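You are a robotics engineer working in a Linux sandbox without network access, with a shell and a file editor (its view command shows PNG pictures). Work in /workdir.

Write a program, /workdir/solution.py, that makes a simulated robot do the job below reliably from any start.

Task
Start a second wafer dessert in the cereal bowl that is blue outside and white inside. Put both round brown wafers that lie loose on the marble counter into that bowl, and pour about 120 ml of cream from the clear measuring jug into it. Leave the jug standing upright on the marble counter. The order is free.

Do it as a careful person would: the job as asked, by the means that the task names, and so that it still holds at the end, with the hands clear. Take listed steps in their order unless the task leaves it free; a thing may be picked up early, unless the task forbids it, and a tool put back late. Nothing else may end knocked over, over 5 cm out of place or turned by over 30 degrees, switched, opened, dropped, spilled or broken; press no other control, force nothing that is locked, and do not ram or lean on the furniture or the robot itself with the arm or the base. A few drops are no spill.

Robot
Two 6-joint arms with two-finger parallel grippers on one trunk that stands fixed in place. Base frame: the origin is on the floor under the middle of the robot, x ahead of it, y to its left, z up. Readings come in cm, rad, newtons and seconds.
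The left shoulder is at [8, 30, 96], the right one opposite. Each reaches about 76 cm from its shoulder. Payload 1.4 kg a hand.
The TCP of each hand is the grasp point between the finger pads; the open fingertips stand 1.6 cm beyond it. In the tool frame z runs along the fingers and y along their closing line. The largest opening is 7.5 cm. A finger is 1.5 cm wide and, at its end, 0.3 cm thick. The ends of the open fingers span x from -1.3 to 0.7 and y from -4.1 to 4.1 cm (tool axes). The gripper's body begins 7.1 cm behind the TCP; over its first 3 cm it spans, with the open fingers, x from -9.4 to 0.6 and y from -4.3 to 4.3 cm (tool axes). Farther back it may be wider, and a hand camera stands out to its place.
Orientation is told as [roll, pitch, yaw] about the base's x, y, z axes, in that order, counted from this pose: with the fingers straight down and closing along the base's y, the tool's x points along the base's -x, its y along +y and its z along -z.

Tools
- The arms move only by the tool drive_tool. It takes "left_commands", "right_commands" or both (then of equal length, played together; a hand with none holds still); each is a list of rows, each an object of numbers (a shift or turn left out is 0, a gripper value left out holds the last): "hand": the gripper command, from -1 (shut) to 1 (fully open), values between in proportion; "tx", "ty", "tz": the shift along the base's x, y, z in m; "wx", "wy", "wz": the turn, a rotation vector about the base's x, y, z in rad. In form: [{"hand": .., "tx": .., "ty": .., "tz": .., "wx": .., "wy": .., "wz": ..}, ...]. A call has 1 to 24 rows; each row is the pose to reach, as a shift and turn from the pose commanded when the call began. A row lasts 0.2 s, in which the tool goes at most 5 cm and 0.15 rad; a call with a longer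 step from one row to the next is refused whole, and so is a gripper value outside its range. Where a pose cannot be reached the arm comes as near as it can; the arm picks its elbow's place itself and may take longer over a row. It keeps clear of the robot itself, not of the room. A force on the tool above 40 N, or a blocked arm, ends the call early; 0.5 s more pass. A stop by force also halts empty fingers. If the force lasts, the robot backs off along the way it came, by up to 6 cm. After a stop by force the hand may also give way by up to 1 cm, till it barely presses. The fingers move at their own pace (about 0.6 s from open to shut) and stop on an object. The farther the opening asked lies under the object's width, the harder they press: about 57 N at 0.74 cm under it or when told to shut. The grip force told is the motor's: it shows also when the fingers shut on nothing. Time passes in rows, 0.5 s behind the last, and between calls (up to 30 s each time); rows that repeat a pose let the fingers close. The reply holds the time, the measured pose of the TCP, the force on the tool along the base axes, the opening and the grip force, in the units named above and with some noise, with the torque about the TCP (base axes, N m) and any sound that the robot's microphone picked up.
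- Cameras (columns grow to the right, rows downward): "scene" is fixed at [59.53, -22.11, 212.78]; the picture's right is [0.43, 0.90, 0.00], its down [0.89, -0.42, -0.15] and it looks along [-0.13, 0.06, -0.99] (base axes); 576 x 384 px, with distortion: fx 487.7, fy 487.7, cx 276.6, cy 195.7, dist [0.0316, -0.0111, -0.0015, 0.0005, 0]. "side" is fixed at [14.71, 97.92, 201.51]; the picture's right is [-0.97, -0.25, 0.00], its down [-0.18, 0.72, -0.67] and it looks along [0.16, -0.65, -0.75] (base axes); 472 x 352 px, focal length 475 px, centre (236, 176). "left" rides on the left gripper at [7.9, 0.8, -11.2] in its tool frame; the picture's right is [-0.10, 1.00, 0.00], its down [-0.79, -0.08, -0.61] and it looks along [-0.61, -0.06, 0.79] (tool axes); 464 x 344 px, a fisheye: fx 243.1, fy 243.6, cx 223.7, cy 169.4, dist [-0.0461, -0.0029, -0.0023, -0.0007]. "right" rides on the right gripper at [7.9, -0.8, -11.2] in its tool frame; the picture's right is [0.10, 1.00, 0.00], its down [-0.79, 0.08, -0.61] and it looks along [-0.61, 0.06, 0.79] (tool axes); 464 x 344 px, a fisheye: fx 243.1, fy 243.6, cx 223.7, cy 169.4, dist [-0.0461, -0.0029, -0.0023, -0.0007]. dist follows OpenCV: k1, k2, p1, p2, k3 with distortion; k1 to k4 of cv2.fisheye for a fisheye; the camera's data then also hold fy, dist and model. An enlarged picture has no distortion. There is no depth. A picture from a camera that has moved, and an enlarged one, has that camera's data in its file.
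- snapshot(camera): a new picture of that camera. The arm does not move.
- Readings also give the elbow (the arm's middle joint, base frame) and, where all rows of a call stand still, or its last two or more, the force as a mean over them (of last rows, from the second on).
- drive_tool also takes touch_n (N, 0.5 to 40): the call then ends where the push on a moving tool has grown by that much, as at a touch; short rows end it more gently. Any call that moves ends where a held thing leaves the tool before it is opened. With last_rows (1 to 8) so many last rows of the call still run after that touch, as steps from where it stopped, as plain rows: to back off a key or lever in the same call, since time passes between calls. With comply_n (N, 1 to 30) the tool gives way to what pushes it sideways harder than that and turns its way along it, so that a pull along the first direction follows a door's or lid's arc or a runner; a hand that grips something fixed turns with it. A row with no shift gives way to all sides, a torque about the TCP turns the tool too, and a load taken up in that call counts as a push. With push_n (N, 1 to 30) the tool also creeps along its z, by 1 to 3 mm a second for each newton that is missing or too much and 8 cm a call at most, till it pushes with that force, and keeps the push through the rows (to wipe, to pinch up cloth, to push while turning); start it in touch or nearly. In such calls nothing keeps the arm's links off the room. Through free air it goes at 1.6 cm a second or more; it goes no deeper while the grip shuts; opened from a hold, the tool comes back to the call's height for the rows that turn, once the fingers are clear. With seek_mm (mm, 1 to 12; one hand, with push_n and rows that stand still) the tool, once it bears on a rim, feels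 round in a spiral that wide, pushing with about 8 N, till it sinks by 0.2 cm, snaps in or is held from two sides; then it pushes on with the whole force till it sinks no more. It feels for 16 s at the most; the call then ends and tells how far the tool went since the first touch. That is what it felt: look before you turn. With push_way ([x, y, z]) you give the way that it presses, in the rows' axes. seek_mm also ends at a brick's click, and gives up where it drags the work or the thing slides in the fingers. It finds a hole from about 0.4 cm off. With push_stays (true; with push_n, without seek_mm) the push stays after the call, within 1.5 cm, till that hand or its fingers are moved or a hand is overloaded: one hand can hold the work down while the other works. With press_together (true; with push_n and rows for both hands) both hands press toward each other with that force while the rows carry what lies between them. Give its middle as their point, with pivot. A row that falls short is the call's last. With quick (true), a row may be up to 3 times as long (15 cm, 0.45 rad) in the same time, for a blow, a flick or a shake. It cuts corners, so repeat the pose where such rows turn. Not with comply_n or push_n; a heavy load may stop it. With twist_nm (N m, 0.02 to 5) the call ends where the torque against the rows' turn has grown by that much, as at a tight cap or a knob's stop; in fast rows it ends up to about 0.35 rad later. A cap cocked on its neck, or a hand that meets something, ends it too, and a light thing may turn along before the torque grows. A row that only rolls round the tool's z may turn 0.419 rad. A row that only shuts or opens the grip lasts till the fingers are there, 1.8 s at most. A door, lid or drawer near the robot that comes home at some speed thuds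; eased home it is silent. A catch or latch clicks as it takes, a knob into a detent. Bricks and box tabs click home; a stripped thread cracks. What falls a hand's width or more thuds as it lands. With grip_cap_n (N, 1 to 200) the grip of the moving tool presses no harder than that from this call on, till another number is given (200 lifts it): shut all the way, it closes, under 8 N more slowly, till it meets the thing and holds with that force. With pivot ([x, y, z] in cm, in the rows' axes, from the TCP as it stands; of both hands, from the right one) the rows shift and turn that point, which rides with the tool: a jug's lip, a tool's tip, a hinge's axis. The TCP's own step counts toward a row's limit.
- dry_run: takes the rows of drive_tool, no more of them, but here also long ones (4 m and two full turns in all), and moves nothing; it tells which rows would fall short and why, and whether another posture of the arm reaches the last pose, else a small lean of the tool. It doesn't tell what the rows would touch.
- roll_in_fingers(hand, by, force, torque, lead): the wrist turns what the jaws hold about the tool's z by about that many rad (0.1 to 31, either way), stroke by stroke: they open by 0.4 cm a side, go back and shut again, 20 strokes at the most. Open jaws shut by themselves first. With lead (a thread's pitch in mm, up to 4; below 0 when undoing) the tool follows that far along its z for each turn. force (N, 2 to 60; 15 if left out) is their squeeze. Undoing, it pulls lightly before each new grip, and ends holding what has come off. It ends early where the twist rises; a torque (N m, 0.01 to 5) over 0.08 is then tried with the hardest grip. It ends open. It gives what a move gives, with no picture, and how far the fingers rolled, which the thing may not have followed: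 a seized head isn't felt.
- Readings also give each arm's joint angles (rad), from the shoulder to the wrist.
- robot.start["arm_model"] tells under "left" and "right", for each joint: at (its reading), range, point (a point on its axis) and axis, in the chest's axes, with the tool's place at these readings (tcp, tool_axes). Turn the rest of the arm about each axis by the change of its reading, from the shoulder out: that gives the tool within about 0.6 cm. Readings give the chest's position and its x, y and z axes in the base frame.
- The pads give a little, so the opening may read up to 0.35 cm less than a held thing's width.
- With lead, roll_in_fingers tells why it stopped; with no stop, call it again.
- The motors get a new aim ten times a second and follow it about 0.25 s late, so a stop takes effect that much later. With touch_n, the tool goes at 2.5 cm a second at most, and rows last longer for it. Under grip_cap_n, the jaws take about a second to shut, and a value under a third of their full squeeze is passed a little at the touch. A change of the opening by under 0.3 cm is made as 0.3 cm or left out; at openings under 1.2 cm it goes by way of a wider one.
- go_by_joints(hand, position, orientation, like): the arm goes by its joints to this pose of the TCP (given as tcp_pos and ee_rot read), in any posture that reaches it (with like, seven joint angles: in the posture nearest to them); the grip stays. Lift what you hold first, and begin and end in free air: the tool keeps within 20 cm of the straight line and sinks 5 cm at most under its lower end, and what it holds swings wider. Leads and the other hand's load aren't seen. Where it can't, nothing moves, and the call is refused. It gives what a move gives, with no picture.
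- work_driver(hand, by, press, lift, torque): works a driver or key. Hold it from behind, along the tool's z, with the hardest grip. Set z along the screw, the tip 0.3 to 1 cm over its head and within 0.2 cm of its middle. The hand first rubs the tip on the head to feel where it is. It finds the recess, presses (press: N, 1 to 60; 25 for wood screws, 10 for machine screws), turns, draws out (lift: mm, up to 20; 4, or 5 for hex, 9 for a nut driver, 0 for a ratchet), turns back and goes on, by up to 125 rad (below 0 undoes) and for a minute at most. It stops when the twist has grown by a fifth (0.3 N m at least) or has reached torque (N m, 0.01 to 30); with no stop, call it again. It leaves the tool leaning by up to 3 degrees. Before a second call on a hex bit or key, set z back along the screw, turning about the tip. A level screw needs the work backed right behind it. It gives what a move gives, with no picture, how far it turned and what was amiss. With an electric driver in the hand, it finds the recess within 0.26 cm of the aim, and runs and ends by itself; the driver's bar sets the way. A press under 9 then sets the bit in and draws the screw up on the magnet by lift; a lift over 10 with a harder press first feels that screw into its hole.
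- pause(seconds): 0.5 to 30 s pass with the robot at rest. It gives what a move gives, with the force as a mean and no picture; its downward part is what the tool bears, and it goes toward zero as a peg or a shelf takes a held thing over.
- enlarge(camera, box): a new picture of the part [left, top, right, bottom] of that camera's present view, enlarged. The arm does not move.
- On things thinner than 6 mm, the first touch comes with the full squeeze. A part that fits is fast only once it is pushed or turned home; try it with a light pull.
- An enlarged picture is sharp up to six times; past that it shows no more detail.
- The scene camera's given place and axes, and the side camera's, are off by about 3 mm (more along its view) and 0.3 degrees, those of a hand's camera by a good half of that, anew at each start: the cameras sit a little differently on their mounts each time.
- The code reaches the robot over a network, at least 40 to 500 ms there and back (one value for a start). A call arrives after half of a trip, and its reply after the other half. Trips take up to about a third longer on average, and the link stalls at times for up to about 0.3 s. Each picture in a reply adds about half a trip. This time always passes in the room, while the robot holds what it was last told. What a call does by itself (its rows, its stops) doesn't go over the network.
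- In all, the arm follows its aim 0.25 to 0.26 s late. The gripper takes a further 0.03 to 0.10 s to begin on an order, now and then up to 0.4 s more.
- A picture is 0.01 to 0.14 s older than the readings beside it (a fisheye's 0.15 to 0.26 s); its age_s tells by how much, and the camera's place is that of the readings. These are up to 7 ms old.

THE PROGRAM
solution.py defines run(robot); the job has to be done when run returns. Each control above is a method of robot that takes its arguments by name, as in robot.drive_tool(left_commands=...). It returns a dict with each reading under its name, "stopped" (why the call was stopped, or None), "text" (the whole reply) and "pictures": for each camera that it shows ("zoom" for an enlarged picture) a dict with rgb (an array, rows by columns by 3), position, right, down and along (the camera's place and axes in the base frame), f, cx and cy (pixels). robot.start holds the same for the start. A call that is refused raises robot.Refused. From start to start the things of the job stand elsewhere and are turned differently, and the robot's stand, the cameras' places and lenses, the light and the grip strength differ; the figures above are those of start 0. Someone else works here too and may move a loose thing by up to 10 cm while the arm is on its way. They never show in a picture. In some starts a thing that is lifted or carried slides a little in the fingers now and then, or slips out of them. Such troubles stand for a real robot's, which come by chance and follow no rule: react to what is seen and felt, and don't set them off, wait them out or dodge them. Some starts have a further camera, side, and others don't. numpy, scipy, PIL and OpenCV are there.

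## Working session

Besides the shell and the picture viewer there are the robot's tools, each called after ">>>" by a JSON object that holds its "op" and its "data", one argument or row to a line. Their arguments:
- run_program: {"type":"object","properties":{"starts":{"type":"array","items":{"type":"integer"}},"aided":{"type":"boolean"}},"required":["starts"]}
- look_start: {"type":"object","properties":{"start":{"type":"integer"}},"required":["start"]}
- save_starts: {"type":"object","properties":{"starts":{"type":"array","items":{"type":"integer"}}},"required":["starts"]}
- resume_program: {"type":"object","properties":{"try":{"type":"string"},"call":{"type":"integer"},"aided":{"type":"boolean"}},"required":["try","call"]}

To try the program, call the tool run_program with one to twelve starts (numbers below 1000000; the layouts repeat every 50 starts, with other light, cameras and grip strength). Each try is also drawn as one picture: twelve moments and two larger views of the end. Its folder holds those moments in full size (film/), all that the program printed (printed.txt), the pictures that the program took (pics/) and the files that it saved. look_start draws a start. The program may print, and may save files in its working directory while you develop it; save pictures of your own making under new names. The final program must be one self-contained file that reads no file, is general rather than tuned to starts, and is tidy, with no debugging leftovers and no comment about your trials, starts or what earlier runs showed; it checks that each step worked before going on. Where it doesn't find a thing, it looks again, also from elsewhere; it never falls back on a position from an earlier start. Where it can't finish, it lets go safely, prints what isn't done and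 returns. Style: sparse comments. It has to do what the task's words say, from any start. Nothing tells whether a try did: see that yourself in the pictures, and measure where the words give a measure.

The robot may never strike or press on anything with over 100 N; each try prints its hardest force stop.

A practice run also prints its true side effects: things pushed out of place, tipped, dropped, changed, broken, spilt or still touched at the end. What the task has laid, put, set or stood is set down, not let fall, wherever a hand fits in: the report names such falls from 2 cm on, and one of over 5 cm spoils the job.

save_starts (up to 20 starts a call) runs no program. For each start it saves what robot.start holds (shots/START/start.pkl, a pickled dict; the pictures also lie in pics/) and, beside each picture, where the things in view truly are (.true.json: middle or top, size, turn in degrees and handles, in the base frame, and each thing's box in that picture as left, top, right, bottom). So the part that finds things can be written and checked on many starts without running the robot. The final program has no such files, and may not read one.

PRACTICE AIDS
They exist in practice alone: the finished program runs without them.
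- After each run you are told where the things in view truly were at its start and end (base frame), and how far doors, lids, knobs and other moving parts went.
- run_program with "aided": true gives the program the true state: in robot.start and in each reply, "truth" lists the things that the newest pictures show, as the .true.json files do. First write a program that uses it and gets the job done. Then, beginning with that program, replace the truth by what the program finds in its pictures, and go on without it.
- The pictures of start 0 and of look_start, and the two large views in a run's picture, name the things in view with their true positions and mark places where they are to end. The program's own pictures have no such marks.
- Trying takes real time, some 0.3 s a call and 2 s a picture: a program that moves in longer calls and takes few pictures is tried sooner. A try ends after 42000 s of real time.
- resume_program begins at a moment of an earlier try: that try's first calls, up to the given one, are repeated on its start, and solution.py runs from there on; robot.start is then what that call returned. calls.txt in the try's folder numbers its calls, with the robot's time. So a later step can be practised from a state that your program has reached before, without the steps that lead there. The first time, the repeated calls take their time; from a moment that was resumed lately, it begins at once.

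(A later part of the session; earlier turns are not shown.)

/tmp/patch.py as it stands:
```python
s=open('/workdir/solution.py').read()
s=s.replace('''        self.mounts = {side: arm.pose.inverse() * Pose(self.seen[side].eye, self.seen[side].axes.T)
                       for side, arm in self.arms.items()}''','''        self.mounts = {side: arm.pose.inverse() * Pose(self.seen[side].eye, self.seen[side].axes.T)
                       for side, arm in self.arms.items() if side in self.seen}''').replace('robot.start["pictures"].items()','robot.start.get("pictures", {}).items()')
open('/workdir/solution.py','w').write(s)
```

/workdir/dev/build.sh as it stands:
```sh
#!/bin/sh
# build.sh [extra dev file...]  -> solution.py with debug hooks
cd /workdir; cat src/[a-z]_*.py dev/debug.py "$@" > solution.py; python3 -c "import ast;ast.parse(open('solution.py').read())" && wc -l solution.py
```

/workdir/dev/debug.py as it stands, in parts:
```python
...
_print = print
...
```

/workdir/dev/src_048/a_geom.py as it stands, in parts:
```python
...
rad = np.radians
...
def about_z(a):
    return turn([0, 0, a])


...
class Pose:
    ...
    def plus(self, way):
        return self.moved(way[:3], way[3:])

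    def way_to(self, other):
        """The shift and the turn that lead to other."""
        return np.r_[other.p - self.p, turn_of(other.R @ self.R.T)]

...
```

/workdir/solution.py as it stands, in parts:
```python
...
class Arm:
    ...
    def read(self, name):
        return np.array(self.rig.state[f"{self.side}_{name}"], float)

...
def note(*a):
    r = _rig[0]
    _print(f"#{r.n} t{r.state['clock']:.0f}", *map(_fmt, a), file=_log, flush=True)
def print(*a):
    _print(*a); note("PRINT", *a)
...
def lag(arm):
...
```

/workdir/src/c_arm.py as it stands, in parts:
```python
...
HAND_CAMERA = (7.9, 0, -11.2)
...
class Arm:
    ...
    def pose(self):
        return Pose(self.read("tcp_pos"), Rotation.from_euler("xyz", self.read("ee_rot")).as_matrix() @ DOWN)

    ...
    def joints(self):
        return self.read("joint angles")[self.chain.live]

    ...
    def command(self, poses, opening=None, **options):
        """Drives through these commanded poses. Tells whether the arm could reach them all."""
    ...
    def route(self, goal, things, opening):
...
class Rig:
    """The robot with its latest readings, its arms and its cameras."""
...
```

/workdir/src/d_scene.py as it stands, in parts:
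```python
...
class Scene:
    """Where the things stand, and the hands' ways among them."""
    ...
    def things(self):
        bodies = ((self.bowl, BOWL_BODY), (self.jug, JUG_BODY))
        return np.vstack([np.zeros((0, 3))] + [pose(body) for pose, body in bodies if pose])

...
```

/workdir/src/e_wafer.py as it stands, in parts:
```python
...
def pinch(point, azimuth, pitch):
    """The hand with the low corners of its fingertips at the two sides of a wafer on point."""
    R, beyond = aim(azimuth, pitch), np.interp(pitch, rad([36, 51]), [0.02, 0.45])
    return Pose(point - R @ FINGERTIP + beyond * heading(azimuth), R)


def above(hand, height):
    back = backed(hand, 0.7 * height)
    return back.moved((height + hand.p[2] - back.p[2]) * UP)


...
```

>>> {"op": "run_program", "data": {
  "starts": [264,314,364],
  "aided": true
}}

```text
start 264: the program ran to its end; ended at 112 s after 59 calls; force stops 0; side effects: none; picture: runs/053_start264/film.png
truly, at the start (base frame, cm): vanilla wafer middle [72.8, 21.6, 90.4], turned -19.0 degrees; cereal bowl middle [66.3, 4.3, 93.4], turned -28.0 degrees; vanilla wafer middle [52.8, -1.3, 90.4], turned 134.0 degrees; measuring jug middle [58.9, -22.9, 97.2], turned -176.0 degrees; counter front top [61.0, -5.0, 90.0], turned -90.0 degrees; right dish cupboard door middle [52.4, -31.9, 51.1], turned to 0.0 degrees (shut 0.0, open 108.0); top utensil unit drawer middle [72.3, 53.0, 78.0], slid to 0.0 (shut 0.0, open 47.5); kitchen scale tare button middle [69.8, 59.9, 91.9], slid to -0.0 (shut 0.0, open 0.2)
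truly, at the end (base frame, cm): vanilla wafer middle [68.6, 2.8, 92.0], turned -40.0 degrees; cereal bowl middle [66.3, 4.3, 93.4], turned -28.0 degrees; vanilla wafer middle [68.0, 3.4, 91.2], turned 168.0 degrees; measuring jug middle [58.9, -22.9, 97.2], turned -176.0 degrees; counter front top [61.0, -5.0, 90.0], turned -90.0 degrees
truly, parts that move: right dish cupboard door turns from 0 (shut) to 108 (open) degrees: 0 at the start, 0 to 0 on the way, 0 at the end; top utensil unit drawer slides from 0 (shut) to 475 (open) mm: 0 at the start, 0 to 0 on the way, 0 at the end; kitchen scale tare button slides from 0 (shut) to 2 (open) mm: -0 at the start, -0 to -0 on the way, -0 at the end; left dish cupboard door turns from 0 (shut) to 108 (open) degrees: 0 at the start, 0 to 0 on the way, 0 at the end
laid 2

start 314: the program ran to its end; ended at 106 s after 57 calls; force stops 0; side effects: none; picture: runs/053_start314/film.png
truly, at the start (base frame, cm): vanilla wafer middle [72.8, 21.6, 90.4], turned -19.0 degrees; cereal bowl middle [66.3, 4.3, 93.4], turned -28.0 degrees; vanilla wafer middle [52.8, -1.3, 90.4], turned 134.0 degrees; measuring jug middle [58.9, -22.9, 97.2], turned -176.0 degrees; counter front top [61.0, -5.0, 90.0], turned -90.0 degrees; right dish cupboard door middle [52.4, -31.9, 51.1], turned to 0.0 degrees (shut 0.0, open 108.0); top utensil unit drawer middle [72.3, 53.0, 78.0], slid to 0.0 (shut 0.0, open 47.5); kitchen scale tare button middle [69.8, 59.9, 91.9], slid to -0.0 (shut 0.0, open 0.2)
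truly, at the end (base frame, cm): vanilla wafer middle [68.1, 2.6, 91.9], turned -23.0 degrees; cereal bowl middle [66.3, 4.3, 93.4], turned -28.0 degrees; vanilla wafer middle [68.1, 3.4, 91.2], turned 163.0 degrees; measuring jug middle [58.9, -22.9, 97.2], turned -176.0 degrees; counter front top [61.0, -5.0, 90.0], turned -90.0 degrees
truly, parts that move: right dish cupboard door turns from 0 (shut) to 108 (open) degrees: 0 at the start, 0 to 0 on the way, 0 at the end; top utensil unit drawer slides from 0 (shut) to 475 (open) mm: 0 at the start, 0 to 0 on the way, 0 at the end; kitchen scale tare button slides from 0 (shut) to 2 (open) mm: -0 at the start, -0 to -0 on the way, -0 at the end; left dish cupboard door turns from 0 (shut) to 108 (open) degrees: 0 at the start, 0 to 0 on the way, 0 at the end
laid 2

start 364: the program ran to its end; ended at 122 s after 70 calls; force stops 0; side effects: none; picture: runs/053_start364/film.png
truly, at the start (base frame, cm): vanilla wafer middle [72.8, 21.6, 90.4], turned -19.0 degrees; cereal bowl middle [66.3, 4.3, 93.4], turned -28.0 degrees; vanilla wafer middle [52.8, -1.3, 90.4], turned 134.0 degrees; measuring jug middle [58.9, -22.9, 97.2], turned -176.0 degrees; counter front top [61.0, -5.0, 90.0], turned -90.0 degrees; right dish cupboard door middle [52.4, -31.9, 51.1], turned to 0.0 degrees (shut 0.0, open 108.0); top utensil unit drawer middle [72.3, 53.0, 78.0], slid to 0.0 (shut 0.0, open 47.5); kitchen scale tare button middle [69.8, 59.9, 91.9], slid to -0.0 (shut 0.0, open 0.2)
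truly, at the end (base frame, cm): vanilla wafer middle [64.4, -2.9, 91.5], turned -84.0 degrees; cereal bowl middle [63.7, -3.6, 93.4], turned -27.0 degrees; vanilla wafer middle [65.2, -4.9, 91.2], turned 177.0 degrees; measuring jug middle [58.9, -22.9, 97.2], turned -176.0 degrees; counter front top [61.0, -5.0, 90.0], turned -90.0 degrees
truly, parts that move: right dish cupboard door turns from 0 (shut) to 108 (open) degrees: 0 at the start, 0 to 0 on the way, 0 at the end; top utensil unit drawer slides from 0 (shut) to 475 (open) mm: 0 at the start, 0 to 0 on the way, 0 at the end; kitchen scale tare button slides from 0 (shut) to 2 (open) mm: -0 at the start, -0 to -0 on the way, -0 at the end; left dish cupboard door turns from 0 (shut) to 108 (open) degrees: 0 at the start, 0 to 0 on the way, 0 at the end
laid 2
```

```bash
cd /workdir; cp -r src dev/src_053
cat > dev/final.py <<'EOF'
import ast, glob, re, sys
text = "".join(open(f).read() for f in sorted(glob.glob("/workdir/src/[a-z]_*.py")))
text = "".join(l for l in text.splitlines(True) if not l.lstrip().startswith("note("))
assert "note(" not in text and "lag(" not in text
tree = ast.parse(text)
for f in ast.walk(tree):
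    if isinstance(f, ast.FunctionDef):
        stored = {n.id for n in ast.walk(f) if isinstance(n, ast.Name) and isinstance(n.ctx, ast.Store)} | {a.arg for a in f.args.args}
        loaded = {n.id for n in ast.walk(f) if isinstance(n, ast.Name) and isinstance(n.ctx, ast.Load)}
        if stored - loaded - {"_", "self"}: print("unused in", f.name, stored - loaded - {"_", "self"})
names = [n.name for n in ast.walk(tree) if isinstance(n, (ast.FunctionDef, ast.ClassDef))]
names += [t.id for n in tree.body if isinstance(n, ast.Assign) for t in ast.walk(n.targets[0]) if isinstance(t, ast.Name)]
names += list({n.attr for n in ast.walk(tree) if isinstance(n, ast.Attribute) and isinstance(n.ctx, ast.Store)})
for n in names:
    if len(re.findall(r"\b%s\b" % n, text)) < 2 and not n.startswith("__"): print("never used:", n)
print("long lines:", [(i + 1, len(l)) for i, l in enumerate(text.splitlines()) if len(l) > 130], "lines", len(text.splitlines()))
open(sys.argv[1] if sys.argv[1:] else "/workdir/solution.py", "w").write(text)
EOF
python3 dev/final.py /tmp/final.py; sh dev/build.sh
```

```text
unused in bowl_from_above {'eye'}
unused in round_rim {'eye'}
unused in jug_from_above {'eye'}
never used: on_level
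long lines: [(1207, 132)] lines 1620
1694 solution.py
```

>>> {"op": "run_program", "data": {
  "starts": [389,414,404,406,416,429,302,305],
  "aided": true
}}

```text
start 389: the program ran to its end; ended at 325 s after 214 calls; force stops 0; side effects: none; picture: runs/054_start389/film.png
truly, at the start (base frame, cm): vanilla wafer middle [56.8, 24.9, 90.4], turned -20.0 degrees; cereal bowl middle [64.6, 0.2, 93.4], turned 114.0 degrees; vanilla wafer middle [49.7, -7.9, 90.4], turned 173.0 degrees; measuring jug middle [62.6, -22.2, 97.2], turned -25.0 degrees; counter front top [61.0, -5.0, 90.0], turned -90.0 degrees; right dish cupboard door middle [52.4, -31.9, 51.1], turned to 0.0 degrees (shut 0.0, open 108.0); top utensil unit drawer middle [72.3, 53.0, 78.0], slid to 0.0 (shut 0.0, open 47.5); kitchen scale tare button middle [69.8, 59.9, 91.9], slid to -0.0 (shut 0.0, open 0.2)
truly, at the end (base frame, cm): vanilla wafer middle [63.7, 0.7, 92.8], turned -38.0 degrees; cereal bowl middle [65.2, 0.2, 93.4], turned 114.0 degrees; vanilla wafer middle [67.6, 0.9, 93.0], turned 159.0 degrees; measuring jug middle [62.2, -22.8, 97.2], turned -40.0 degrees; counter front top [61.0, -5.0, 90.0], turned -90.0 degrees
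truly, parts that move: right dish cupboard door turns from 0 (shut) to 108 (open) degrees: 0 at the start, 0 to 0 on the way, 0 at the end; top utensil unit drawer slides from 0 (shut) to 475 (open) mm: 0 at the start, 0 to 0 on the way, 0 at the end; kitchen scale tare button slides from 0 (shut) to 2 (open) mm: -0 at the start, -0 to -0 on the way, -0 at the end; left dish cupboard door turns from 0 (shut) to 108 (open) degrees: 0 at the start, 0 to 0 on the way, 0 at the end; second utensil unit drawer slides from 0 (shut) to 475 (open) mm: 0 at the start, 0 to 0 on the way, 0 at the end; stand mixer beater turns from 0 (shut) to 180 (open) degrees: 0 at the start, 0 to 0 on the way, 0 at the end
A step failed: the move stopped in row 5 (right hand): the held thing left the tool.
A step failed: the move stopped in row 11 (left hand): the held thing left the tool.

start 414: the program ran to its end; ended at 354 s after 263 calls; force stops 0; side effects: dessert bowl was pushed out of place; picture: runs/054_start414/film.png
truly, at the start (base frame, cm): vanilla wafer middle [72.8, 21.6, 90.4], turned -19.0 degrees; cereal bowl middle [66.3, 4.3, 93.4], turned -28.0 degrees; vanilla wafer middle [52.8, -1.3, 90.4], turned 134.0 degrees; measuring jug middle [58.9, -22.9, 97.2], turned -176.0 degrees; counter front top [61.0, -5.0, 90.0], turned -90.0 degrees; right dish cupboard door middle [52.4, -31.9, 51.1], turned to 0.0 degrees (shut 0.0, open 108.0); top utensil unit drawer middle [72.3, 53.0, 78.0], slid to 0.0 (shut 0.0, open 47.5); kitchen scale tare button middle [69.8, 59.9, 91.9], slid to -0.0 (shut 0.0, open 0.2)
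truly, at the end (base frame, cm): vanilla wafer middle [58.1, 1.3, 92.9], turned -24.0 degrees; cereal bowl middle [57.2, 2.0, 93.4], turned -15.0 degrees; vanilla wafer middle [52.8, -1.3, 90.4], turned 134.0 degrees; measuring jug middle [58.6, -23.4, 97.2], turned -135.0 degrees; counter front top [61.0, -5.0, 90.0], turned -90.0 degrees
truly, parts that move: right dish cupboard door turns from 0 (shut) to 108 (open) degrees: 0 at the start, 0 to 0 on the way, 0 at the end; top utensil unit drawer slides from 0 (shut) to 475 (open) mm: 0 at the start, 0 to 0 on the way, 0 at the end; kitchen scale tare button slides from 0 (shut) to 2 (open) mm: -0 at the start, -0 to -0 on the way, -0 at the end; left dish cupboard door turns from 0 (shut) to 108 (open) degrees: 0 at the start, 0 to 0 on the way, 0 at the end; stand mixer beater turns from 0 (shut) to 180 (open) degrees: 0 at the start, 0 to 0 on the way, 0 at the end
A step failed: the wafer isn't pinched at its middle.
A step failed: the wafer isn't pinched at its middle.
A step failed: the wafer isn't pinched at its middle.
Not done: only 1 of the two wafers got into the bowl.

start 404: the program ran to its end; ended at 310 s after 227 calls; force stops 0; side effects: none; picture: runs/054_start404/film.png
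truly, at the start (base frame, cm): vanilla wafer middle [57.2, 23.7, 90.4], turned 112.0 degrees; cereal bowl middle [66.7, 10.6, 93.4], turned 171.0 degrees; vanilla wafer middle [54.4, 3.5, 90.4], turned -171.0 degrees; measuring jug middle [56.4, -17.6, 97.2], turned 159.0 degrees; counter front top [61.0, 5.0, 90.0], turned -90.0 degrees; right dish cupboard door middle [52.4, -21.9, 51.1], turned to 0.0 degrees (shut 0.0, open 108.0); left dish cupboard door middle [52.4, 17.9, 51.1], turned to 0.0 degrees (shut 0.0, open 108.0)
truly, at the end (base frame, cm): vanilla wafer middle [66.3, 10.3, 93.1], turned 157.0 degrees; cereal bowl middle [66.7, 10.6, 93.4], turned 171.0 degrees; vanilla wafer middle [69.1, 11.5, 93.1], turned -124.0 degrees; measuring jug middle [56.6, -18.7, 97.2], turned -172.0 degrees; counter front top [61.0, 5.0, 90.0], turned -90.0 degrees
truly, parts that move: right dish cupboard door turns from 0 (shut) to 108 (open) degrees: 0 at the start, 0 to 0 on the way, 0 at the end; left dish cupboard door turns from 0 (shut) to 108 (open) degrees: 0 at the start, 0 to 0 on the way, 0 at the end; top utensil unit drawer slides from 0 (shut) to 475 (open) mm: 0 at the start, 0 to 0 on the way, 0 at the end
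A step failed: the wafer isn't pinched at its middle.

start 406: the program ran to its end; ended at 279 s after 218 calls; force stops 0; side effects: none; picture: runs/054_start406/film.png
truly, at the start (base frame, cm): vanilla wafer middle [55.4, 25.6, 90.4], turned -29.0 degrees; cereal bowl middle [69.3, 9.8, 93.4], turned 87.0 degrees; vanilla wafer middle [50.7, 4.8, 90.4], turned -114.0 degrees; measuring jug middle [59.6, -9.8, 97.2], turned 77.0 degrees; counter front top [61.0, 5.0, 90.0], turned -90.0 degrees; right dish cupboard door middle [52.4, -21.9, 51.1], turned to 0.0 degrees (shut 0.0, open 108.0); left dish cupboard door middle [52.4, 17.9, 51.1], turned to 0.0 degrees (shut 0.0, open 108.0)
truly, at the end (base frame, cm): vanilla wafer middle [70.9, 9.7, 93.0], turned 22.0 degrees; cereal bowl middle [69.3, 9.8, 93.4], turned 87.0 degrees; vanilla wafer middle [67.5, 10.5, 93.0], turned -50.0 degrees; measuring jug middle [56.1, -10.0, 97.2], turned 169.0 degrees; counter front top [61.0, 5.0, 90.0], turned -90.0 degrees
truly, parts that move: right dish cupboard door turns from 0 (shut) to 108 (open) degrees: 0 at the start, 0 to 0 on the way, 0 at the end; left dish cupboard door turns from 0 (shut) to 108 (open) degrees: 0 at the start, 0 to 0 on the way, 0 at the end; top utensil unit drawer slides from 0 (shut) to 475 (open) mm: 0 at the start, 0 to 0 on the way, 0 at the end; stand mixer beater turns from 0 (shut) to 180 (open) degrees: 0 at the start, 0 to 0 on the way, 0 at the end

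start 416: the program ran to its end; ended at 322 s after 218 calls; force stops 0; side effects: none; picture: runs/054_start416/film.png
truly, at the start (base frame, cm): vanilla wafer middle [63.1, 21.9, 90.4], turned -151.0 degrees; cereal bowl middle [68.1, -0.3, 93.4], turned -104.0 degrees; vanilla wafer middle [52.1, -6.5, 90.4], turned 48.0 degrees; measuring jug middle [58.7, -26.8, 97.2], turned 47.0 degrees; counter front top [61.0, -5.0, 90.0], turned -90.0 degrees; top utensil unit drawer middle [72.3, 53.0, 78.0], slid to 0.0 (shut 0.0, open 47.5); kitchen scale tare button middle [69.8, 59.9, 91.9], slid to -0.0 (shut 0.0, open 0.2); right dish cupboard door middle [52.4, -31.9, 51.1], turned to 0.0 degrees (shut 0.0, open 108.0)
truly, at the end (base frame, cm): vanilla wafer middle [69.3, -1.4, 93.1], turned -148.0 degrees; cereal bowl middle [68.1, -0.3, 93.4], turned -104.0 degrees; vanilla wafer middle [66.7, 3.4, 93.1], turned 54.0 degrees; measuring jug middle [58.8, -31.5, 97.2], turned -49.0 degrees; counter front top [61.0, -5.0, 90.0], turned -90.0 degrees
truly, parts that move: top utensil unit drawer slides from 0 (shut) to 475 (open) mm: 0 at the start, 0 to 0 on the way, 0 at the end; kitchen scale tare button slides from 0 (shut) to 2 (open) mm: -0 at the start, -0 to -0 on the way, -0 at the end; right dish cupboard door turns from 0 (shut) to 108 (open) degrees: 0 at the start, 0 to 0 on the way, 0 at the end; second utensil unit drawer slides from 0 (shut) to 475 (open) mm: 0 at the start, 0 to 0 on the way, 0 at the end; left dish cupboard door turns from 0 (shut) to 108 (open) degrees: 0 at the start, 0 to 0 on the way, 0 at the end; stand mixer beater turns from 0 (shut) to 180 (open) degrees: 0 at the start, 0 to 0 on the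 way, 0 at the end; stand mixer head turns from 0 (shut) to 50 (open) degrees: -0 at the start, -0 to -0 on the way, -0 at the end

start 429: the program ran to its end; ended at 321 s after 190 calls; force stops 0; side effects: none; picture: runs/054_start429/film.png
truly, at the start (base frame, cm): vanilla wafer middle [69.3, 21.0, 90.4], turned -14.0 degrees; cereal bowl middle [66.8, 2.4, 93.4], turned -77.0 degrees; vanilla wafer middle [51.6, -1.3, 90.4], turned 156.0 degrees; measuring jug middle [60.3, -23.0, 97.2], turned 173.0 degrees; counter front top [61.0, -5.0, 90.0], turned -90.0 degrees; right dish cupboard door middle [52.4, -31.9, 51.1], turned to 0.0 degrees (shut 0.0, open 108.0); top utensil unit drawer middle [72.3, 53.0, 78.0], slid to 0.0 (shut 0.0, open 47.5); kitchen scale tare button middle [69.8, 59.9, 91.9], slid to -0.0 (shut 0.0, open 0.2)
truly, at the end (base frame, cm): vanilla wafer middle [65.8, 1.3, 93.1], turned -26.0 degrees; cereal bowl middle [66.8, 2.4, 93.4], turned -77.0 degrees; vanilla wafer middle [68.8, 2.4, 93.1], turned -175.0 degrees; measuring jug middle [60.1, -16.0, 97.2], turned -160.0 degrees; counter front top [61.0, -5.0, 90.0], turned -90.0 degrees
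truly, parts that move: right dish cupboard door turns from 0 (shut) to 108 (open) degrees: 0 at the start, 0 to 0 on the way, 0 at the end; top utensil unit drawer slides from 0 (shut) to 475 (open) mm: 0 at the start, 0 to 0 on the way, 0 at the end; kitchen scale tare button slides from 0 (shut) to 2 (open) mm: -0 at the start, -0 to -0 on the way, -0 at the end; left dish cupboard door turns from 0 (shut) to 108 (open) degrees: 0 at the start, 0 to 0 on the way, 0 at the end

start 302: the program ran to its end; ended at 224 s after 164 calls; force stops 0; side effects: none; picture: runs/054_start302/film.png
truly, at the start (base frame, cm): vanilla wafer middle [42.3, 25.7, 90.4], turned 142.0 degrees; cereal bowl middle [49.1, 1.6, 93.4], turned -176.0 degrees; vanilla wafer middle [37.6, -6.0, 90.4], turned 167.0 degrees; measuring jug middle [47.9, -22.5, 97.2], turned -95.0 degrees; counter front top [46.0, -5.0, 90.0], turned -90.0 degrees; kitchen scale tare button middle [54.8, 59.9, 91.9], slid to -0.0 (shut 0.0, open 0.2); top utensil unit drawer middle [57.3, 53.0, 78.0], slid to 0.0 (shut 0.0, open 47.5); stemless glass middle [72.0, 44.0, 96.0], turned -92.0 degrees
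truly, at the end (base frame, cm): vanilla wafer middle [47.6, 2.9, 92.9], turned -178.0 degrees; cereal bowl middle [49.1, 1.6, 93.4], turned -176.0 degrees; vanilla wafer middle [50.2, 1.6, 92.9], turned 151.0 degrees; measuring jug middle [48.0, -22.3, 97.2], turned -91.0 degrees; counter front top [46.0, -5.0, 90.0], turned -90.0 degrees; kitchen scale tare button middle [54.8, 59.9, 91.9], slid to -0.0 (shut 0.0, open 0.2)
truly, parts that move: kitchen scale tare button slides from 0 (shut) to 2 (open) mm: -0 at the start, -0 to -0 on the way, -0 at the end; top utensil unit drawer slides from 0 (shut) to 475 (open) mm: 0 at the start, 0 to 0 on the way, 0 at the end; second utensil unit drawer slides from 0 (shut) to 475 (open) mm: 0 at the start, 0 to 0 on the way, 0 at the end; left dish cupboard door turns from 0 (shut) to 108 (open) degrees: 0 at the start, 0 to 0 on the way, 0 at the end; stand mixer beater turns from 0 (shut) to 180 (open) degrees: 0 at the start, 0 to 0 on the way, 0 at the end

start 305: the program ran to its end; ended at 267 s after 190 calls; force stops 0; side effects: none; picture: runs/054_start305/film.png
truly, at the start (base frame, cm): vanilla wafer middle [49.1, 21.1, 90.4], turned -23.0 degrees; cereal bowl middle [44.5, -1.2, 93.4], turned -9.0 degrees; vanilla wafer middle [38.5, -16.3, 90.4], turned -134.0 degrees; measuring jug middle [50.7, -35.2, 97.2], turned 158.0 degrees; counter front top [46.0, -10.0, 90.0], turned -90.0 degrees; kitchen scale tare button middle [54.8, 54.9, 91.9], slid to -0.0 (shut 0.0, open 0.2); top utensil unit drawer middle [57.3, 48.0, 78.0], slid to 0.0 (shut 0.0, open 47.5); stemless glass middle [72.0, 39.0, 96.0], turned -92.0 degrees
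truly, at the end (base frame, cm): vanilla wafer middle [45.0, -1.9, 93.0], turned 7.0 degrees; cereal bowl middle [44.5, -1.2, 93.4], turned -9.0 degrees; vanilla wafer middle [42.8, -0.1, 93.0], turned -107.0 degrees; measuring jug middle [50.5, -35.0, 97.2], turned -151.0 degrees; counter front top [46.0, -10.0, 90.0], turned -90.0 degrees; kitchen scale tare button middle [54.8, 54.9, 91.9], slid to -0.0 (shut 0.0, open 0.2)
truly, parts that move: kitchen scale tare button slides from 0 (shut) to 2 (open) mm: -0 at the start, -0 to -0 on the way, -0 at the end; top utensil unit drawer slides from 0 (shut) to 475 (open) mm: 0 at the start, 0 to 0 on the way, 0 at the end; left dish cupboard door turns from 0 (shut) to 108 (open) degrees: 0 at the start, 0 to 0 on the way, 0 at the end; second utensil unit drawer slides from 0 (shut) to 475 (open) mm: 0 at the start, 0 to 0 on the way, 0 at the end; stand mixer beater turns from 0 (shut) to 180 (open) degrees: 0 at the start, 0 to 0 on the way, 0 at the end; stand mixer head turns from 0 (shut) to 50 (open) degrees: -0 at the start, -0 to -0 on the way, -0 at the end
```

```bash
cd /workdir; grep -v "calm\|fit_jug" runs/054_start414/log.txt | head -120 | cut -c1-180
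```

```text
#1 t2       TRUE wafer [72.80 21.60 90.40] yaw -19.00 tilt 0
#1 t2       TRUE wafer [52.80 -1.30 90.40] yaw 134.00 tilt 0
#1 t2       TRUE bowl [66.30 4.30 93.40] yaw -28.00 tilt 0
#1 t2       TRUE jug [58.90 -22.90 97.20] yaw -176.00 tilt 0
#6 t8 locate scene fit_bowl [66.12  4.24 90.  ] 0.00 1.00
#7 t8 survey [[52.5 -1.5 90. ] [72.5 21.5 90. ]] 0.00
#7 t8 state 0 0.00 [0.00 0.00 0.00]
#7 t8 plan [[2.06 left -60.00 35.00] [-2.45 right 0.00 35.00]]
#8 t20       TRUE bowl [57.20 2.90 93.40] yaw -9.00 tilt 0
#11 t22 sight wafer_outline [52.57 -1.6  91.15] [ 0.07 -0.1   1.15] [-1.23 -1.69 -0.  ] [0.7  0.46]
#14 t25 sight wafer_outline [52.74 -1.91 90.97] [ 0.17 -0.31 -0.18] [-2.01 -0.88  0.  ] [0.87 0.53]
#19 t30 sight wafer_outline [52.65 -1.88 90.75] [-0.09  0.03 -0.22] [-0.76  0.08 -0.  ] [1. 1.]
#19 t30 miss -0.93 -0.74 -0.56 [-1.04  0.08 -1.73  0.02  0.06 -0.01]
#21 t34 sight wafer_outline [52.68 -2.01 90.73] [ 0.03 -0.13 -0.02] [-0.48 -0.18 -0.  ] [1. 1.]
#21 t34 miss 0.30 -0.07 -0.57 [-0.98 -0.1  -1.71  0.01  0.05 -0.01]
#23 t38 sight wafer_outline [52.69 -2.01 90.7 ] [ 0.01 -0.   -0.04] [-0.25  0.02 -0.  ] [1. 1.]
#23 t38 miss -0.14 -0.09 -0.60 [-1.12 -0.04 -1.71  0.01  0.06 -0.01]
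#24 t40       TRUE bowl [57.20 2.20 93.40] yaw -15.00 tilt 0
#24 t40 shut 3.57 4.8
#30 t46 sight wafer_outline [53.01 -1.93 90.66] [ 0.27 -0.02 -0.31] [-1.05  1.2  -0.  ] [1.   0.69]
#30 t46 trim [ 0.15  0.22 -0.31] 0.03
#32 t48 PRINT A step failed: the wafer isn't pinched at its middle.
#35 t53 locate scene fit_bowl [57.04  2.1  90.  ] 0.00 1.00
#36 t53 survey [[72.5 21.5 90. ]] 0.02
#36 t53 state 0 0.00 [0.00 0.00 0.00]
#36 t53 plan [[3.38 left -10.00 51.00]]
#38 t62 sight wafer_outline [72.93 21.29 91.08] [ 0.43 -0.21  1.08] [-0.95 -2.79 -0.  ] [1. 1.]
#40 t64 sight wafer_outline [72.66 21.47 90.54] [-0.28  0.18 -0.54] [-0.35 -0.77 -0.  ] [1. 1.]
#45 t70 sight wafer_outline [72.47 21.68 90.72] [-0.18  0.21  0.18] [-0.18 -0.96  0.  ] [1. 1.]
#45 t70 miss -0.46 0.18 0.09 [-0.46 -0.12 -1.45 -0.    0.03 -0.01]
#47 t73 sight wafer_outline [72.55 21.83 90.75] [0.08 0.15 0.03] [-0.08 -0.51  0.  ] [1. 1.]
#47 t73 miss -0.06 0.22 0.08 [-0.54 -0.04 -1.48  0.    0.04 -0.01]
#48 t76 shut 2.77 3.8
#49 t78       TRUE wafer [70.40 21.70 93.00] yaw -19.00 tilt 2
#50 t81       TRUE wafer [55.50 2.80 98.70] yaw -24.00 tilt 11
#51 t81 sight bowl_from_aside [57.15  1.6  90.83] [ 0.12 -0.5   0.83] [-2.53 -0.63  0.  ] [1.   0.83 1.  ]
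#52 t83       TRUE wafer [58.00 1.40 100.00] yaw -24.00 tilt 3
#52 t83 top [-0.25 -0.    0.01] 1.15
#53 t86       TRUE wafer [58.20 1.40 93.10] yaw -24.00 tilt 8
#54 t87       TRUE wafer [58.20 1.40 92.00] yaw -24.00 tilt 9
#54 t87 low [-0.13 -0.05  0.23] [-0.31 -0.42  0.1 ] 2.77 [ 1.43 -0.38  1.15] 45.00
#55 t88       TRUE wafer [58.10 1.40 91.20] yaw -23.00 tilt 0
#55 t88       TRUE wafer [52.80 -1.30 90.40] yaw 134.00 tilt 0
#57 t93 out [-0.15  0.06  0.22]
#60 t98 locate scene fit_bowl [57.04  2.1  90.  ] 0.00 1.00
#65 t107 survey [[53.5 -3.5 90. ]] 1.06
#65 t107 state 1 0.00 [0.00 0.00 0.00]
#65 t107 plan [[3.98 left -50.00 35.00] [-2.17 right 30.00 35.00]]
#68 t117 sight wafer_outline [52.79 -1.95 90.74] [-0.71  1.55  0.74] [-2.15 -3.16 -0.  ] [0.87 0.5 ]
#72 t120 sight wafer_outline [53.03 -1.87 90.96] [0.24 0.07 0.23] [-2.22 -0.27 -0.  ] [1. 1.]
#77 t126 sight wafer_outline [52.9  -1.76 90.68] [-0.13  0.11 -0.29] [-0.12  0.17 -0.  ] [1. 1.]
#77 t126 miss -1.01 -0.24 -0.71 [-0.54  0.37 -1.73  0.02  0.04 -0.  ]
#79 t129 sight wafer_outline [52.93 -1.77 90.69] [ 0.04 -0.    0.01] [-0.1  -0.03 -0.  ] [1. 1.]
#79 t129 miss -0.03 0.02 -0.71 [-0.59  0.41 -1.74  0.02  0.05 -0.  ]
#80 t131 shut 3.86 3.2
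#86 t137 sight wafer_outline [53.04 -1.79 90.8 ] [ 0.02  0.09 -0.16] [-0.06  0.04 -0.  ] [1. 1.]
#86 t137 trim [-0.06  0.07 -0.16] 0.02
#88 t139 PRINT A step failed: the wafer isn't pinched at its middle.
#91 t144 locate scene fit_bowl [57.03  1.99 90.  ] 0.00 1.00
#96 t153 survey [[53.5 -3.5 90. ]] 1.05
#96 t153 state 1 0.00 [0.00 0.00 0.00]
#96 t153 plan [[3.87 left -50.00 35.00] [-2.14 right 70.00 35.00]]
#99 t164 sight wafer_outline [52.75 -2.05 90.8 ] [-0.75  1.45  0.8 ] [-2.21 -3.1  -0.  ] [0.87 0.5 ]
#102 t166 sight wafer_outline [52.91 -1.94 90.9 ] [0.17 0.11 0.1 ] [-2.16 -0.38 -0.  ] [1. 1.]
#107 t172 sight wafer_outline [52.93 -1.74 90.7 ] [ 0.02  0.2  -0.2 ] [-0.14  0.16 -0.  ] [1. 1.]
#107 t172 miss -0.91 -0.05 -0.75 [-0.33  0.26 -1.27  0.01  0.04  0.  ]
#109 t175 sight wafer_outline [52.93 -1.78 90.71] [-0.01 -0.05  0.02] [-0.06  0.06 -0.  ] [1. 1.]
#109 t175 miss -0.21 -0.12 -0.72 [-0.57  0.4  -1.25  0.01  0.04  0.  ]
#111 t179 sight wafer_outline [52.9  -1.83 90.75] [-0.03 -0.04  0.03] [-0.08 -0.01 -0.  ] [1. 1.]
#111 t179 miss 0.12 -0.08 -0.64 [-0.54  0.32 -1.21  0.01  0.04  0.  ]
#112 t181 shut 3.86 4.1
#118 t187 sight wafer_outline [52.92 -1.98 90.78] [ 0.01 -0.04 -0.12] [-0.11  0.18 -0.  ] [1. 1.]
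#118 t187 trim [ 0.04 -0.02 -0.12] 0.03
#120 t190 PRINT A step failed: the wafer isn't pinched at its middle.
#123 t195 locate scene fit_bowl [57.09  1.91 90.  ] 0.00 1.00
#131 t209 survey [] 1.05
#131 t209 state 1 0.00 [0.00 0.00 0.00]
#133 t209 locate scene fit_bowl [57.09  1.91 90.  ] 0.00 1.00
#134 t209 survey [] 1.05
#134 t209 state 1 0.00 [0.00 0.00 0.00]
#134 t209 pour plans [[4.32 left 35.00 -156.60 8.00] [4.86 left 35.00 -156.60 8.00] [3.94 left 35.00 -166.60 4.00] [6.46 right 90.00 -136.60 0.00] [6.36 right 85.00 -136.60 0.00] [
#134 t209 strokes [[-inf left [ 5.02  2.9  14.02] 15.00 -163.27] [10.48 right [ 4.1   4.1  14.02] 60.00 -136.60] [-inf left [ 5.02  2.9  14.02] 15.00 168.85] [0.16 right [ 4.1  -4.
#136 t217 sight jug_top [ 60.88 -22.42  90.57] [0.56 0.44 0.57] [ 0.68 -1.3   0.  ] [0.86 0.94]
#140 t221 sight jug_top [ 60.47 -22.85  90.53] [-0.42 -0.43 -0.04] [-0.34  0.19  0.  ] [0.83 0.91]
#144 t228 rim 0.59 25.6
#145 t229       TRUE jug [59.20 -23.80 97.30] yaw -158.00 tilt 0
#145 t229 stroke [ 0.08 -0.33  0.14] [-0.37 -0.21 -1.26] 0.59 [-0.27  0.11  0.18  0.    0.    0.02]
#146 t231       TRUE jug [58.70 -23.50 97.20] yaw -136.00 tilt 0
#146 t231 stroke [-0.48  0.31  0.17] [0.23 0.1  0.68] 0.57 [ 0.21 -0.2   0.01 -0.    0.    0.01]
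#152 t239 locate scene fit_bowl [57.09  1.91 90.  ] 0.00 1.00
#153 t239 survey [] 1.05
#153 t239 state 1 0.00 [0.00 0.00 0.00]
#153 t239 pour plans [[4.88 left 35.00 -156.57 8.00] [5.29 left 35.00 -156.57 4.00] [3.94 left 35.00 -146.57 4.00] [8.23 right 90.00 -136.57 0.00] [8.14 right 85.00 -136.57 0.00] [
#155 t245 sight jug_from_aside [ 59.93 -22.03  90.58] [0.2  0.53 0.58] [ 1.14  0.15 -0.56] [1.   0.75 1.   1.   1.   0.85]
#155 t245 U 400.05 0.24 POURED 0.00
#158 t248 sight jug_from_aside [ 59.75 -22.28  90.42] [-0.17 -0.26 -0.16] [-0.    0.16 -0.41] [0.97 0.9  1.   1.   0.94 0.65]
#159 t249 approach 3.00 [ 0.1   0.01 -0.13]
#160 t250 approach 1.50 [ 0.23 -0.09  0.04]
#161 t251 approach 0 [ 0.09 -0.09  0.23]
#162 t251 sight jug_from_aside [ 59.75 -22.47  90.44] [-0.01 -0.18  0.02] [-0.17 -0.28  0.47] [1.   1.   1.   1.   0.88 0.5 ]
#163 t253 bar 0.97 50.2 offset [ 0.02 -0.04  0.35] sag [ 0.72 -0.64  0.  ]
#164 t253 grip [ 9.37 -1.    7.47] [-1.43  0.99 -1.26] [0.85 0.75 0.82 1.   0.84]
#166 t253 locate scene fit_bowl [57.09  1.9  90.  ] 0.00 1.00
#167 t256       TRUE jug [58.50 -23.50 97.50] yaw -135.00 tilt 3
#167 t256 go [-0.27 -0.03 -1.8 ] [-1.12  2.94  0.57] 0.97 [0.29 0.15 1.25] dq[-16 -20   7] q2 0.307
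#168 t257       TRUE jug [58.00 -23.60 97.70] yaw -135.00 tilt 5
#168 t257 go [-0.61 -0.17 -1.51] [-0.75  3.95  0.67] 0.97 [0.91 0.31 2.76] dq[-36 -25 -28] q2 0.300
#169 t259       TRUE jug [57.20 -23.70 98.70] yaw -135.00 tilt 5
#169 t259 go [-1.18 -0.07 -0.52] [-0.79  3.88  1.33] 0.97 [2.09 0.38 3.28] dq[-22 -34 -85] q2 0.269
#170 t261       TRUE jug [58.20 -23.50 99.20] yaw -135.00 tilt 3
#170 t261 go [-0.21  0.18 -0.62] [0.16 1.31 0.57] 0.97 [2.3  0.21 3.9 ] dq[-22 -40 -99] q2 0.278
#171 t263       TRUE jug [58.80 -23.60 100.30] yaw -136.00 tilt 2
#171 t263 go [ 0.2  -0.02  0.23] [ 0.01 -0.4  -0.06] 0.97 [2.1  0.22 3.67] dq[-20 -34 -98] q2 0.274
#172 t263 grip [ 9.42 -0.83  7.51] [0.01 0.91 1.15] [0.85 0.75 0.82 1.   0.84]
#173 t266       TRUE jug [58.10 -22.30 100.10] yaw -125.00 tilt 2
#173 t266 go [-0.1  -0.18 -0.11] [-1.15 -0.26 -0.78] 0.97 [2.2  0.4  3.78] dq[ -19  -28 -113] q2 0.185
#174 t269       TRUE jug [57.70 -20.20 99.70] yaw -112.00 tilt 3
#174 t269 go [-0.02 -0.13 -0.48] [-0.38 -0.15 -0.81] 0.97 [2.22 0.53 4.26] dq[ -21  -27 -120] q2 0.155
#175 t272       TRUE jug [57.40 -18.00 99.60] yaw -99.00 tilt 3
#175 t272 go [ 0.02 -0.19 -0.62] [-0.17 -0.12 -0.59] 0.97 [2.19 0.72 4.88] dq[ -22  -35 -115] q2 0.171
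```

View /workdir/runs/054_start414/film.png

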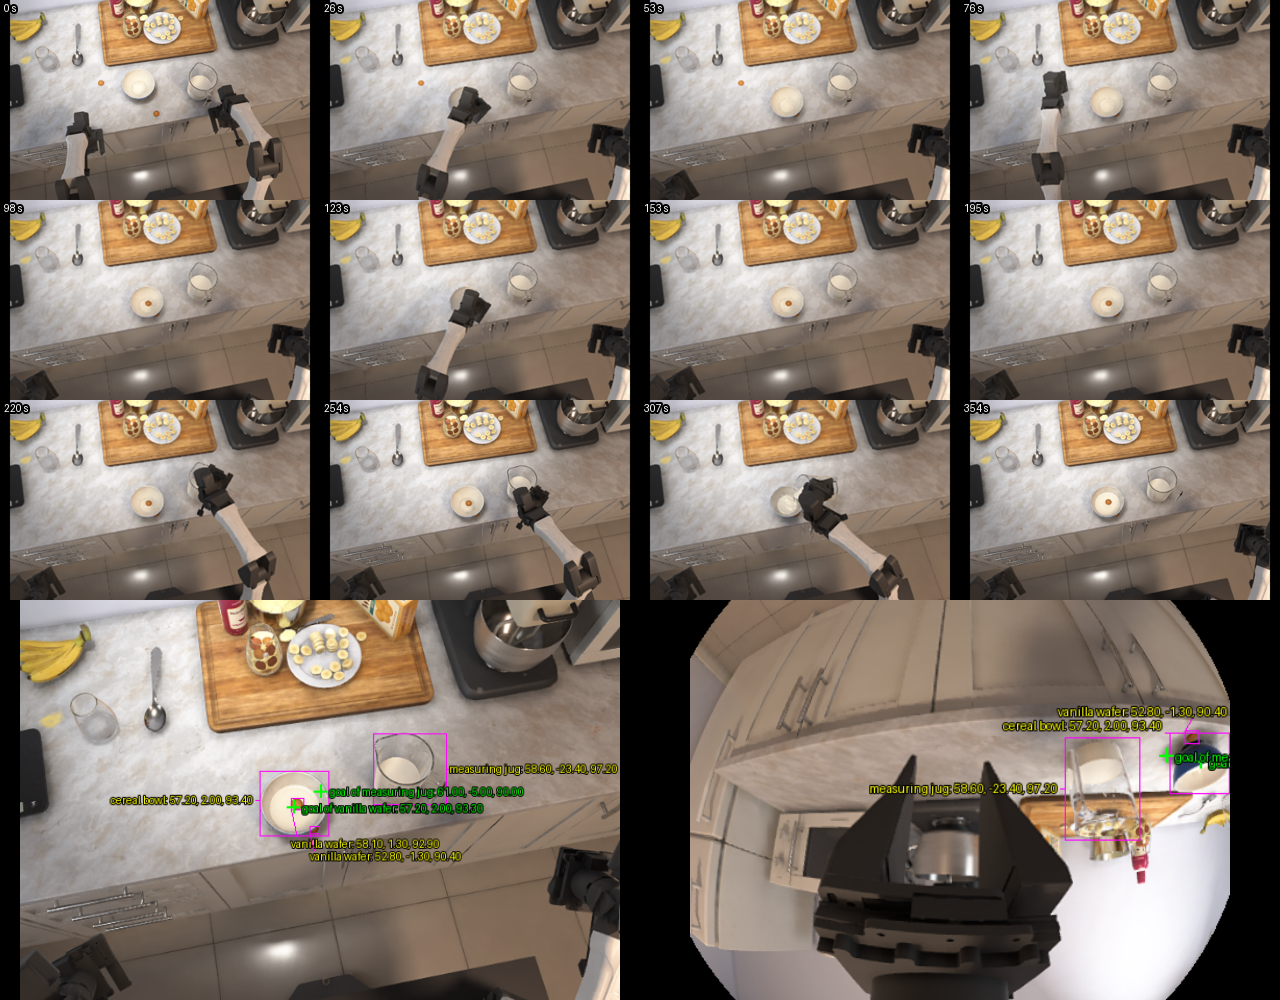

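```bash
cd /workdir; sed -n '5,12p' runs/054_start414/calls.txt; cat > dev/x22.py <<'EOF'

def run(robot):
    scene = Scene(Rig(robot))
    scene.bowl = Pose([66.12, 4.24, 90]); scene.jug = Pose([60.3, -22.8, 90], about_z(rad(-176)))
    arm = scene.arms[0]
    goal = Pose([52.5, -1.5, 90]) * above(pinch(np.zeros(3), rad(-60), rad(35)), 6)
    poses = arm.route(goal, scene.things(), 7.5)
    lead = arm.chain.poses(arm.joints[None])[0].way_to(arm.aimed)
    _print(len(poses), "goal", goal.p)
    for i in range(0, len(poses), 2):
        arm.command([p.plus(lead) for p in poses[i:i + 2]], 4.8)
        r = scene.rig.state
        b = [(t["centre"], t.get("yaw"), t.get("tilt")) for t in r.get("truth", []) if t["name"] == "cereal bowl"]
        _print(i, "t %.1f" % r["clock"], arm.pose.p, "cam", arm.pose(HAND_CAMERA), b, arm.read("ft_force"))
EOF
sh dev/build.sh dev/x22.py; python3 /tmp/patch.py
```

```text
5 7.8 s snapshot
6 8.6 s enlarge
7 9.2 s enlarge
8 20.4 s drive_tool
9 21.6 s drive_tool
10 22.4 s drive_tool
11 22.4 s enlarge
12 24.3 s drive_tool
1708 solution.py
```

>>> {"op": "resume_program", "data": {
  "try": "054_start414",
  "call": 7,
  "aided": true
}}

```text
start 414: the program ran to its end; ended at 21 s after 12 calls; force stops 0; side effects: dessert bowl was pushed out of place; picture: runs/055_start414/film.png
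truly, at the start (base frame, cm): vanilla wafer middle [72.8, 21.6, 90.4], turned -19.0 degrees; cereal bowl middle [66.3, 4.3, 93.4], turned -28.0 degrees; vanilla wafer middle [52.8, -1.3, 90.4], turned 134.0 degrees; measuring jug middle [58.9, -22.9, 97.2], turned -176.0 degrees; counter front top [61.0, -5.0, 90.0], turned -90.0 degrees; right dish cupboard door middle [52.4, -31.9, 51.1], turned to 0.0 degrees (shut 0.0, open 108.0); top utensil unit drawer middle [72.3, 53.0, 78.0], slid to 0.0 (shut 0.0, open 47.5); kitchen scale tare button middle [69.8, 59.9, 91.9], slid to -0.0 (shut 0.0, open 0.2)
truly, at the end (base frame, cm): vanilla wafer middle [72.8, 21.6, 90.4], turned -19.0 degrees; cereal bowl middle [57.2, 3.3, 93.4], turned -29.0 degrees; vanilla wafer middle [52.8, -1.3, 90.4], turned 134.0 degrees; measuring jug middle [58.9, -22.9, 97.2], turned -176.0 degrees; counter front top [61.0, -5.0, 90.0], turned -90.0 degrees; banana slice middle [88.5, -14.8, 93.7], turned 74.0 degrees; banana slice middle [89.7, -11.9, 93.4], turned -38.0 degrees; banana slice middle [91.7, -9.8, 93.1], turned -120.0 degrees; banana slice middle [91.6, -14.6, 93.1], turned 46.0 degrees; banana slice middle [95.1, -5.9, 93.6], turned 159.0 degrees; banana slice middle [91.6, -17.6, 93.9], turned -150.0 degrees
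truly, parts that move: right dish cupboard door turns from 0 (shut) to 108 (open) degrees: 0 at the start, 0 to 0 on the way, 0 at the end; top utensil unit drawer slides from 0 (shut) to 475 (open) mm: 0 at the start, 0 to 0 on the way, 0 at the end; kitchen scale tare button slides from 0 (shut) to 2 (open) mm: -0 at the start, -0 to -0 on the way, -0 at the end
23 goal [51.09  0.94 97.65]
0 t 10.3 [ 29.34  41.16 110.36] cam [ 17.08  38.77 115.99] [([66.3, 4.3, 93.4], -28.0, 0)] [-1.9 -0.2 -2. ]
2 t 11.3 [ 32.87  39.9  110.35] cam [ 20.38  38.96 115.91] [([66.3, 4.3, 93.4], -28.0, 0)] [-4.6 -0.3 -4.5]
4 t 12.3 [ 36.48  37.93 109.92] cam [ 23.9   38.5  115.34] [([66.3, 4.3, 93.4], -28.0, 0)] [-5.5 -2.8 -6.8]
6 t 13.3 [ 39.9   35.26 109.32] cam [ 27.48  37.3  114.74] [([66.3, 4.3, 93.4], -28.0, 0)] [-3.1 -0.1 -1.4]
8 t 14.3 [ 42.99  32.27 108.5 ] cam [ 30.86  35.76 113.84] [([66.3, 4.3, 93.4], -28.0, 0)] [-1.2  1.5 -0.9]
10 t 15.3 [ 45.74  28.57 107.43] cam [ 34.07  33.46 112.7 ] [([66.3, 4.3, 93.4], -28.0, 0)] [-5.1  0.9 -3.8]
12 t 16.3 [ 48.32  24.45 106.35] cam [ 37.22  30.68 111.44] [([66.3, 4.3, 93.4], -28.0, 0)] [-4.4  0.8 -3.1]
14 t 17.3 [ 50.    19.81 104.89] cam [ 39.68  27.33 109.87] [([66.3, 4.3, 93.4], -28.0, 0)] [-8.7  1.5 -6.1]
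16 t 18.3 [ 51.1   14.84 103.15] cam [ 41.72  23.53 108.09] [([66.3, 4.3, 93.4], -28.0, 0)] [-7.4  1.9 -3.5]
18 t 19.3 [ 51.59   9.47 101.25] cam [ 43.2   19.19 106.05] [([66.3, 4.3, 93.4], -28.0, 0)] [-10.6   4.1  -5.6]
20 t 20.4 [51.34  3.99 99.12] cam [ 44.13  14.67 103.79] [([60.2, 3.6, 93.4], -28.0, 0)] [-2.7  1.2 -1.4]
22 t 21.1 [51.09  1.38 98.1 ] cam [ 44.47  12.48 102.68] [([57.2, 3.3, 93.4], -29.0, 0)] [-11.7   5.1  -4.7]
```

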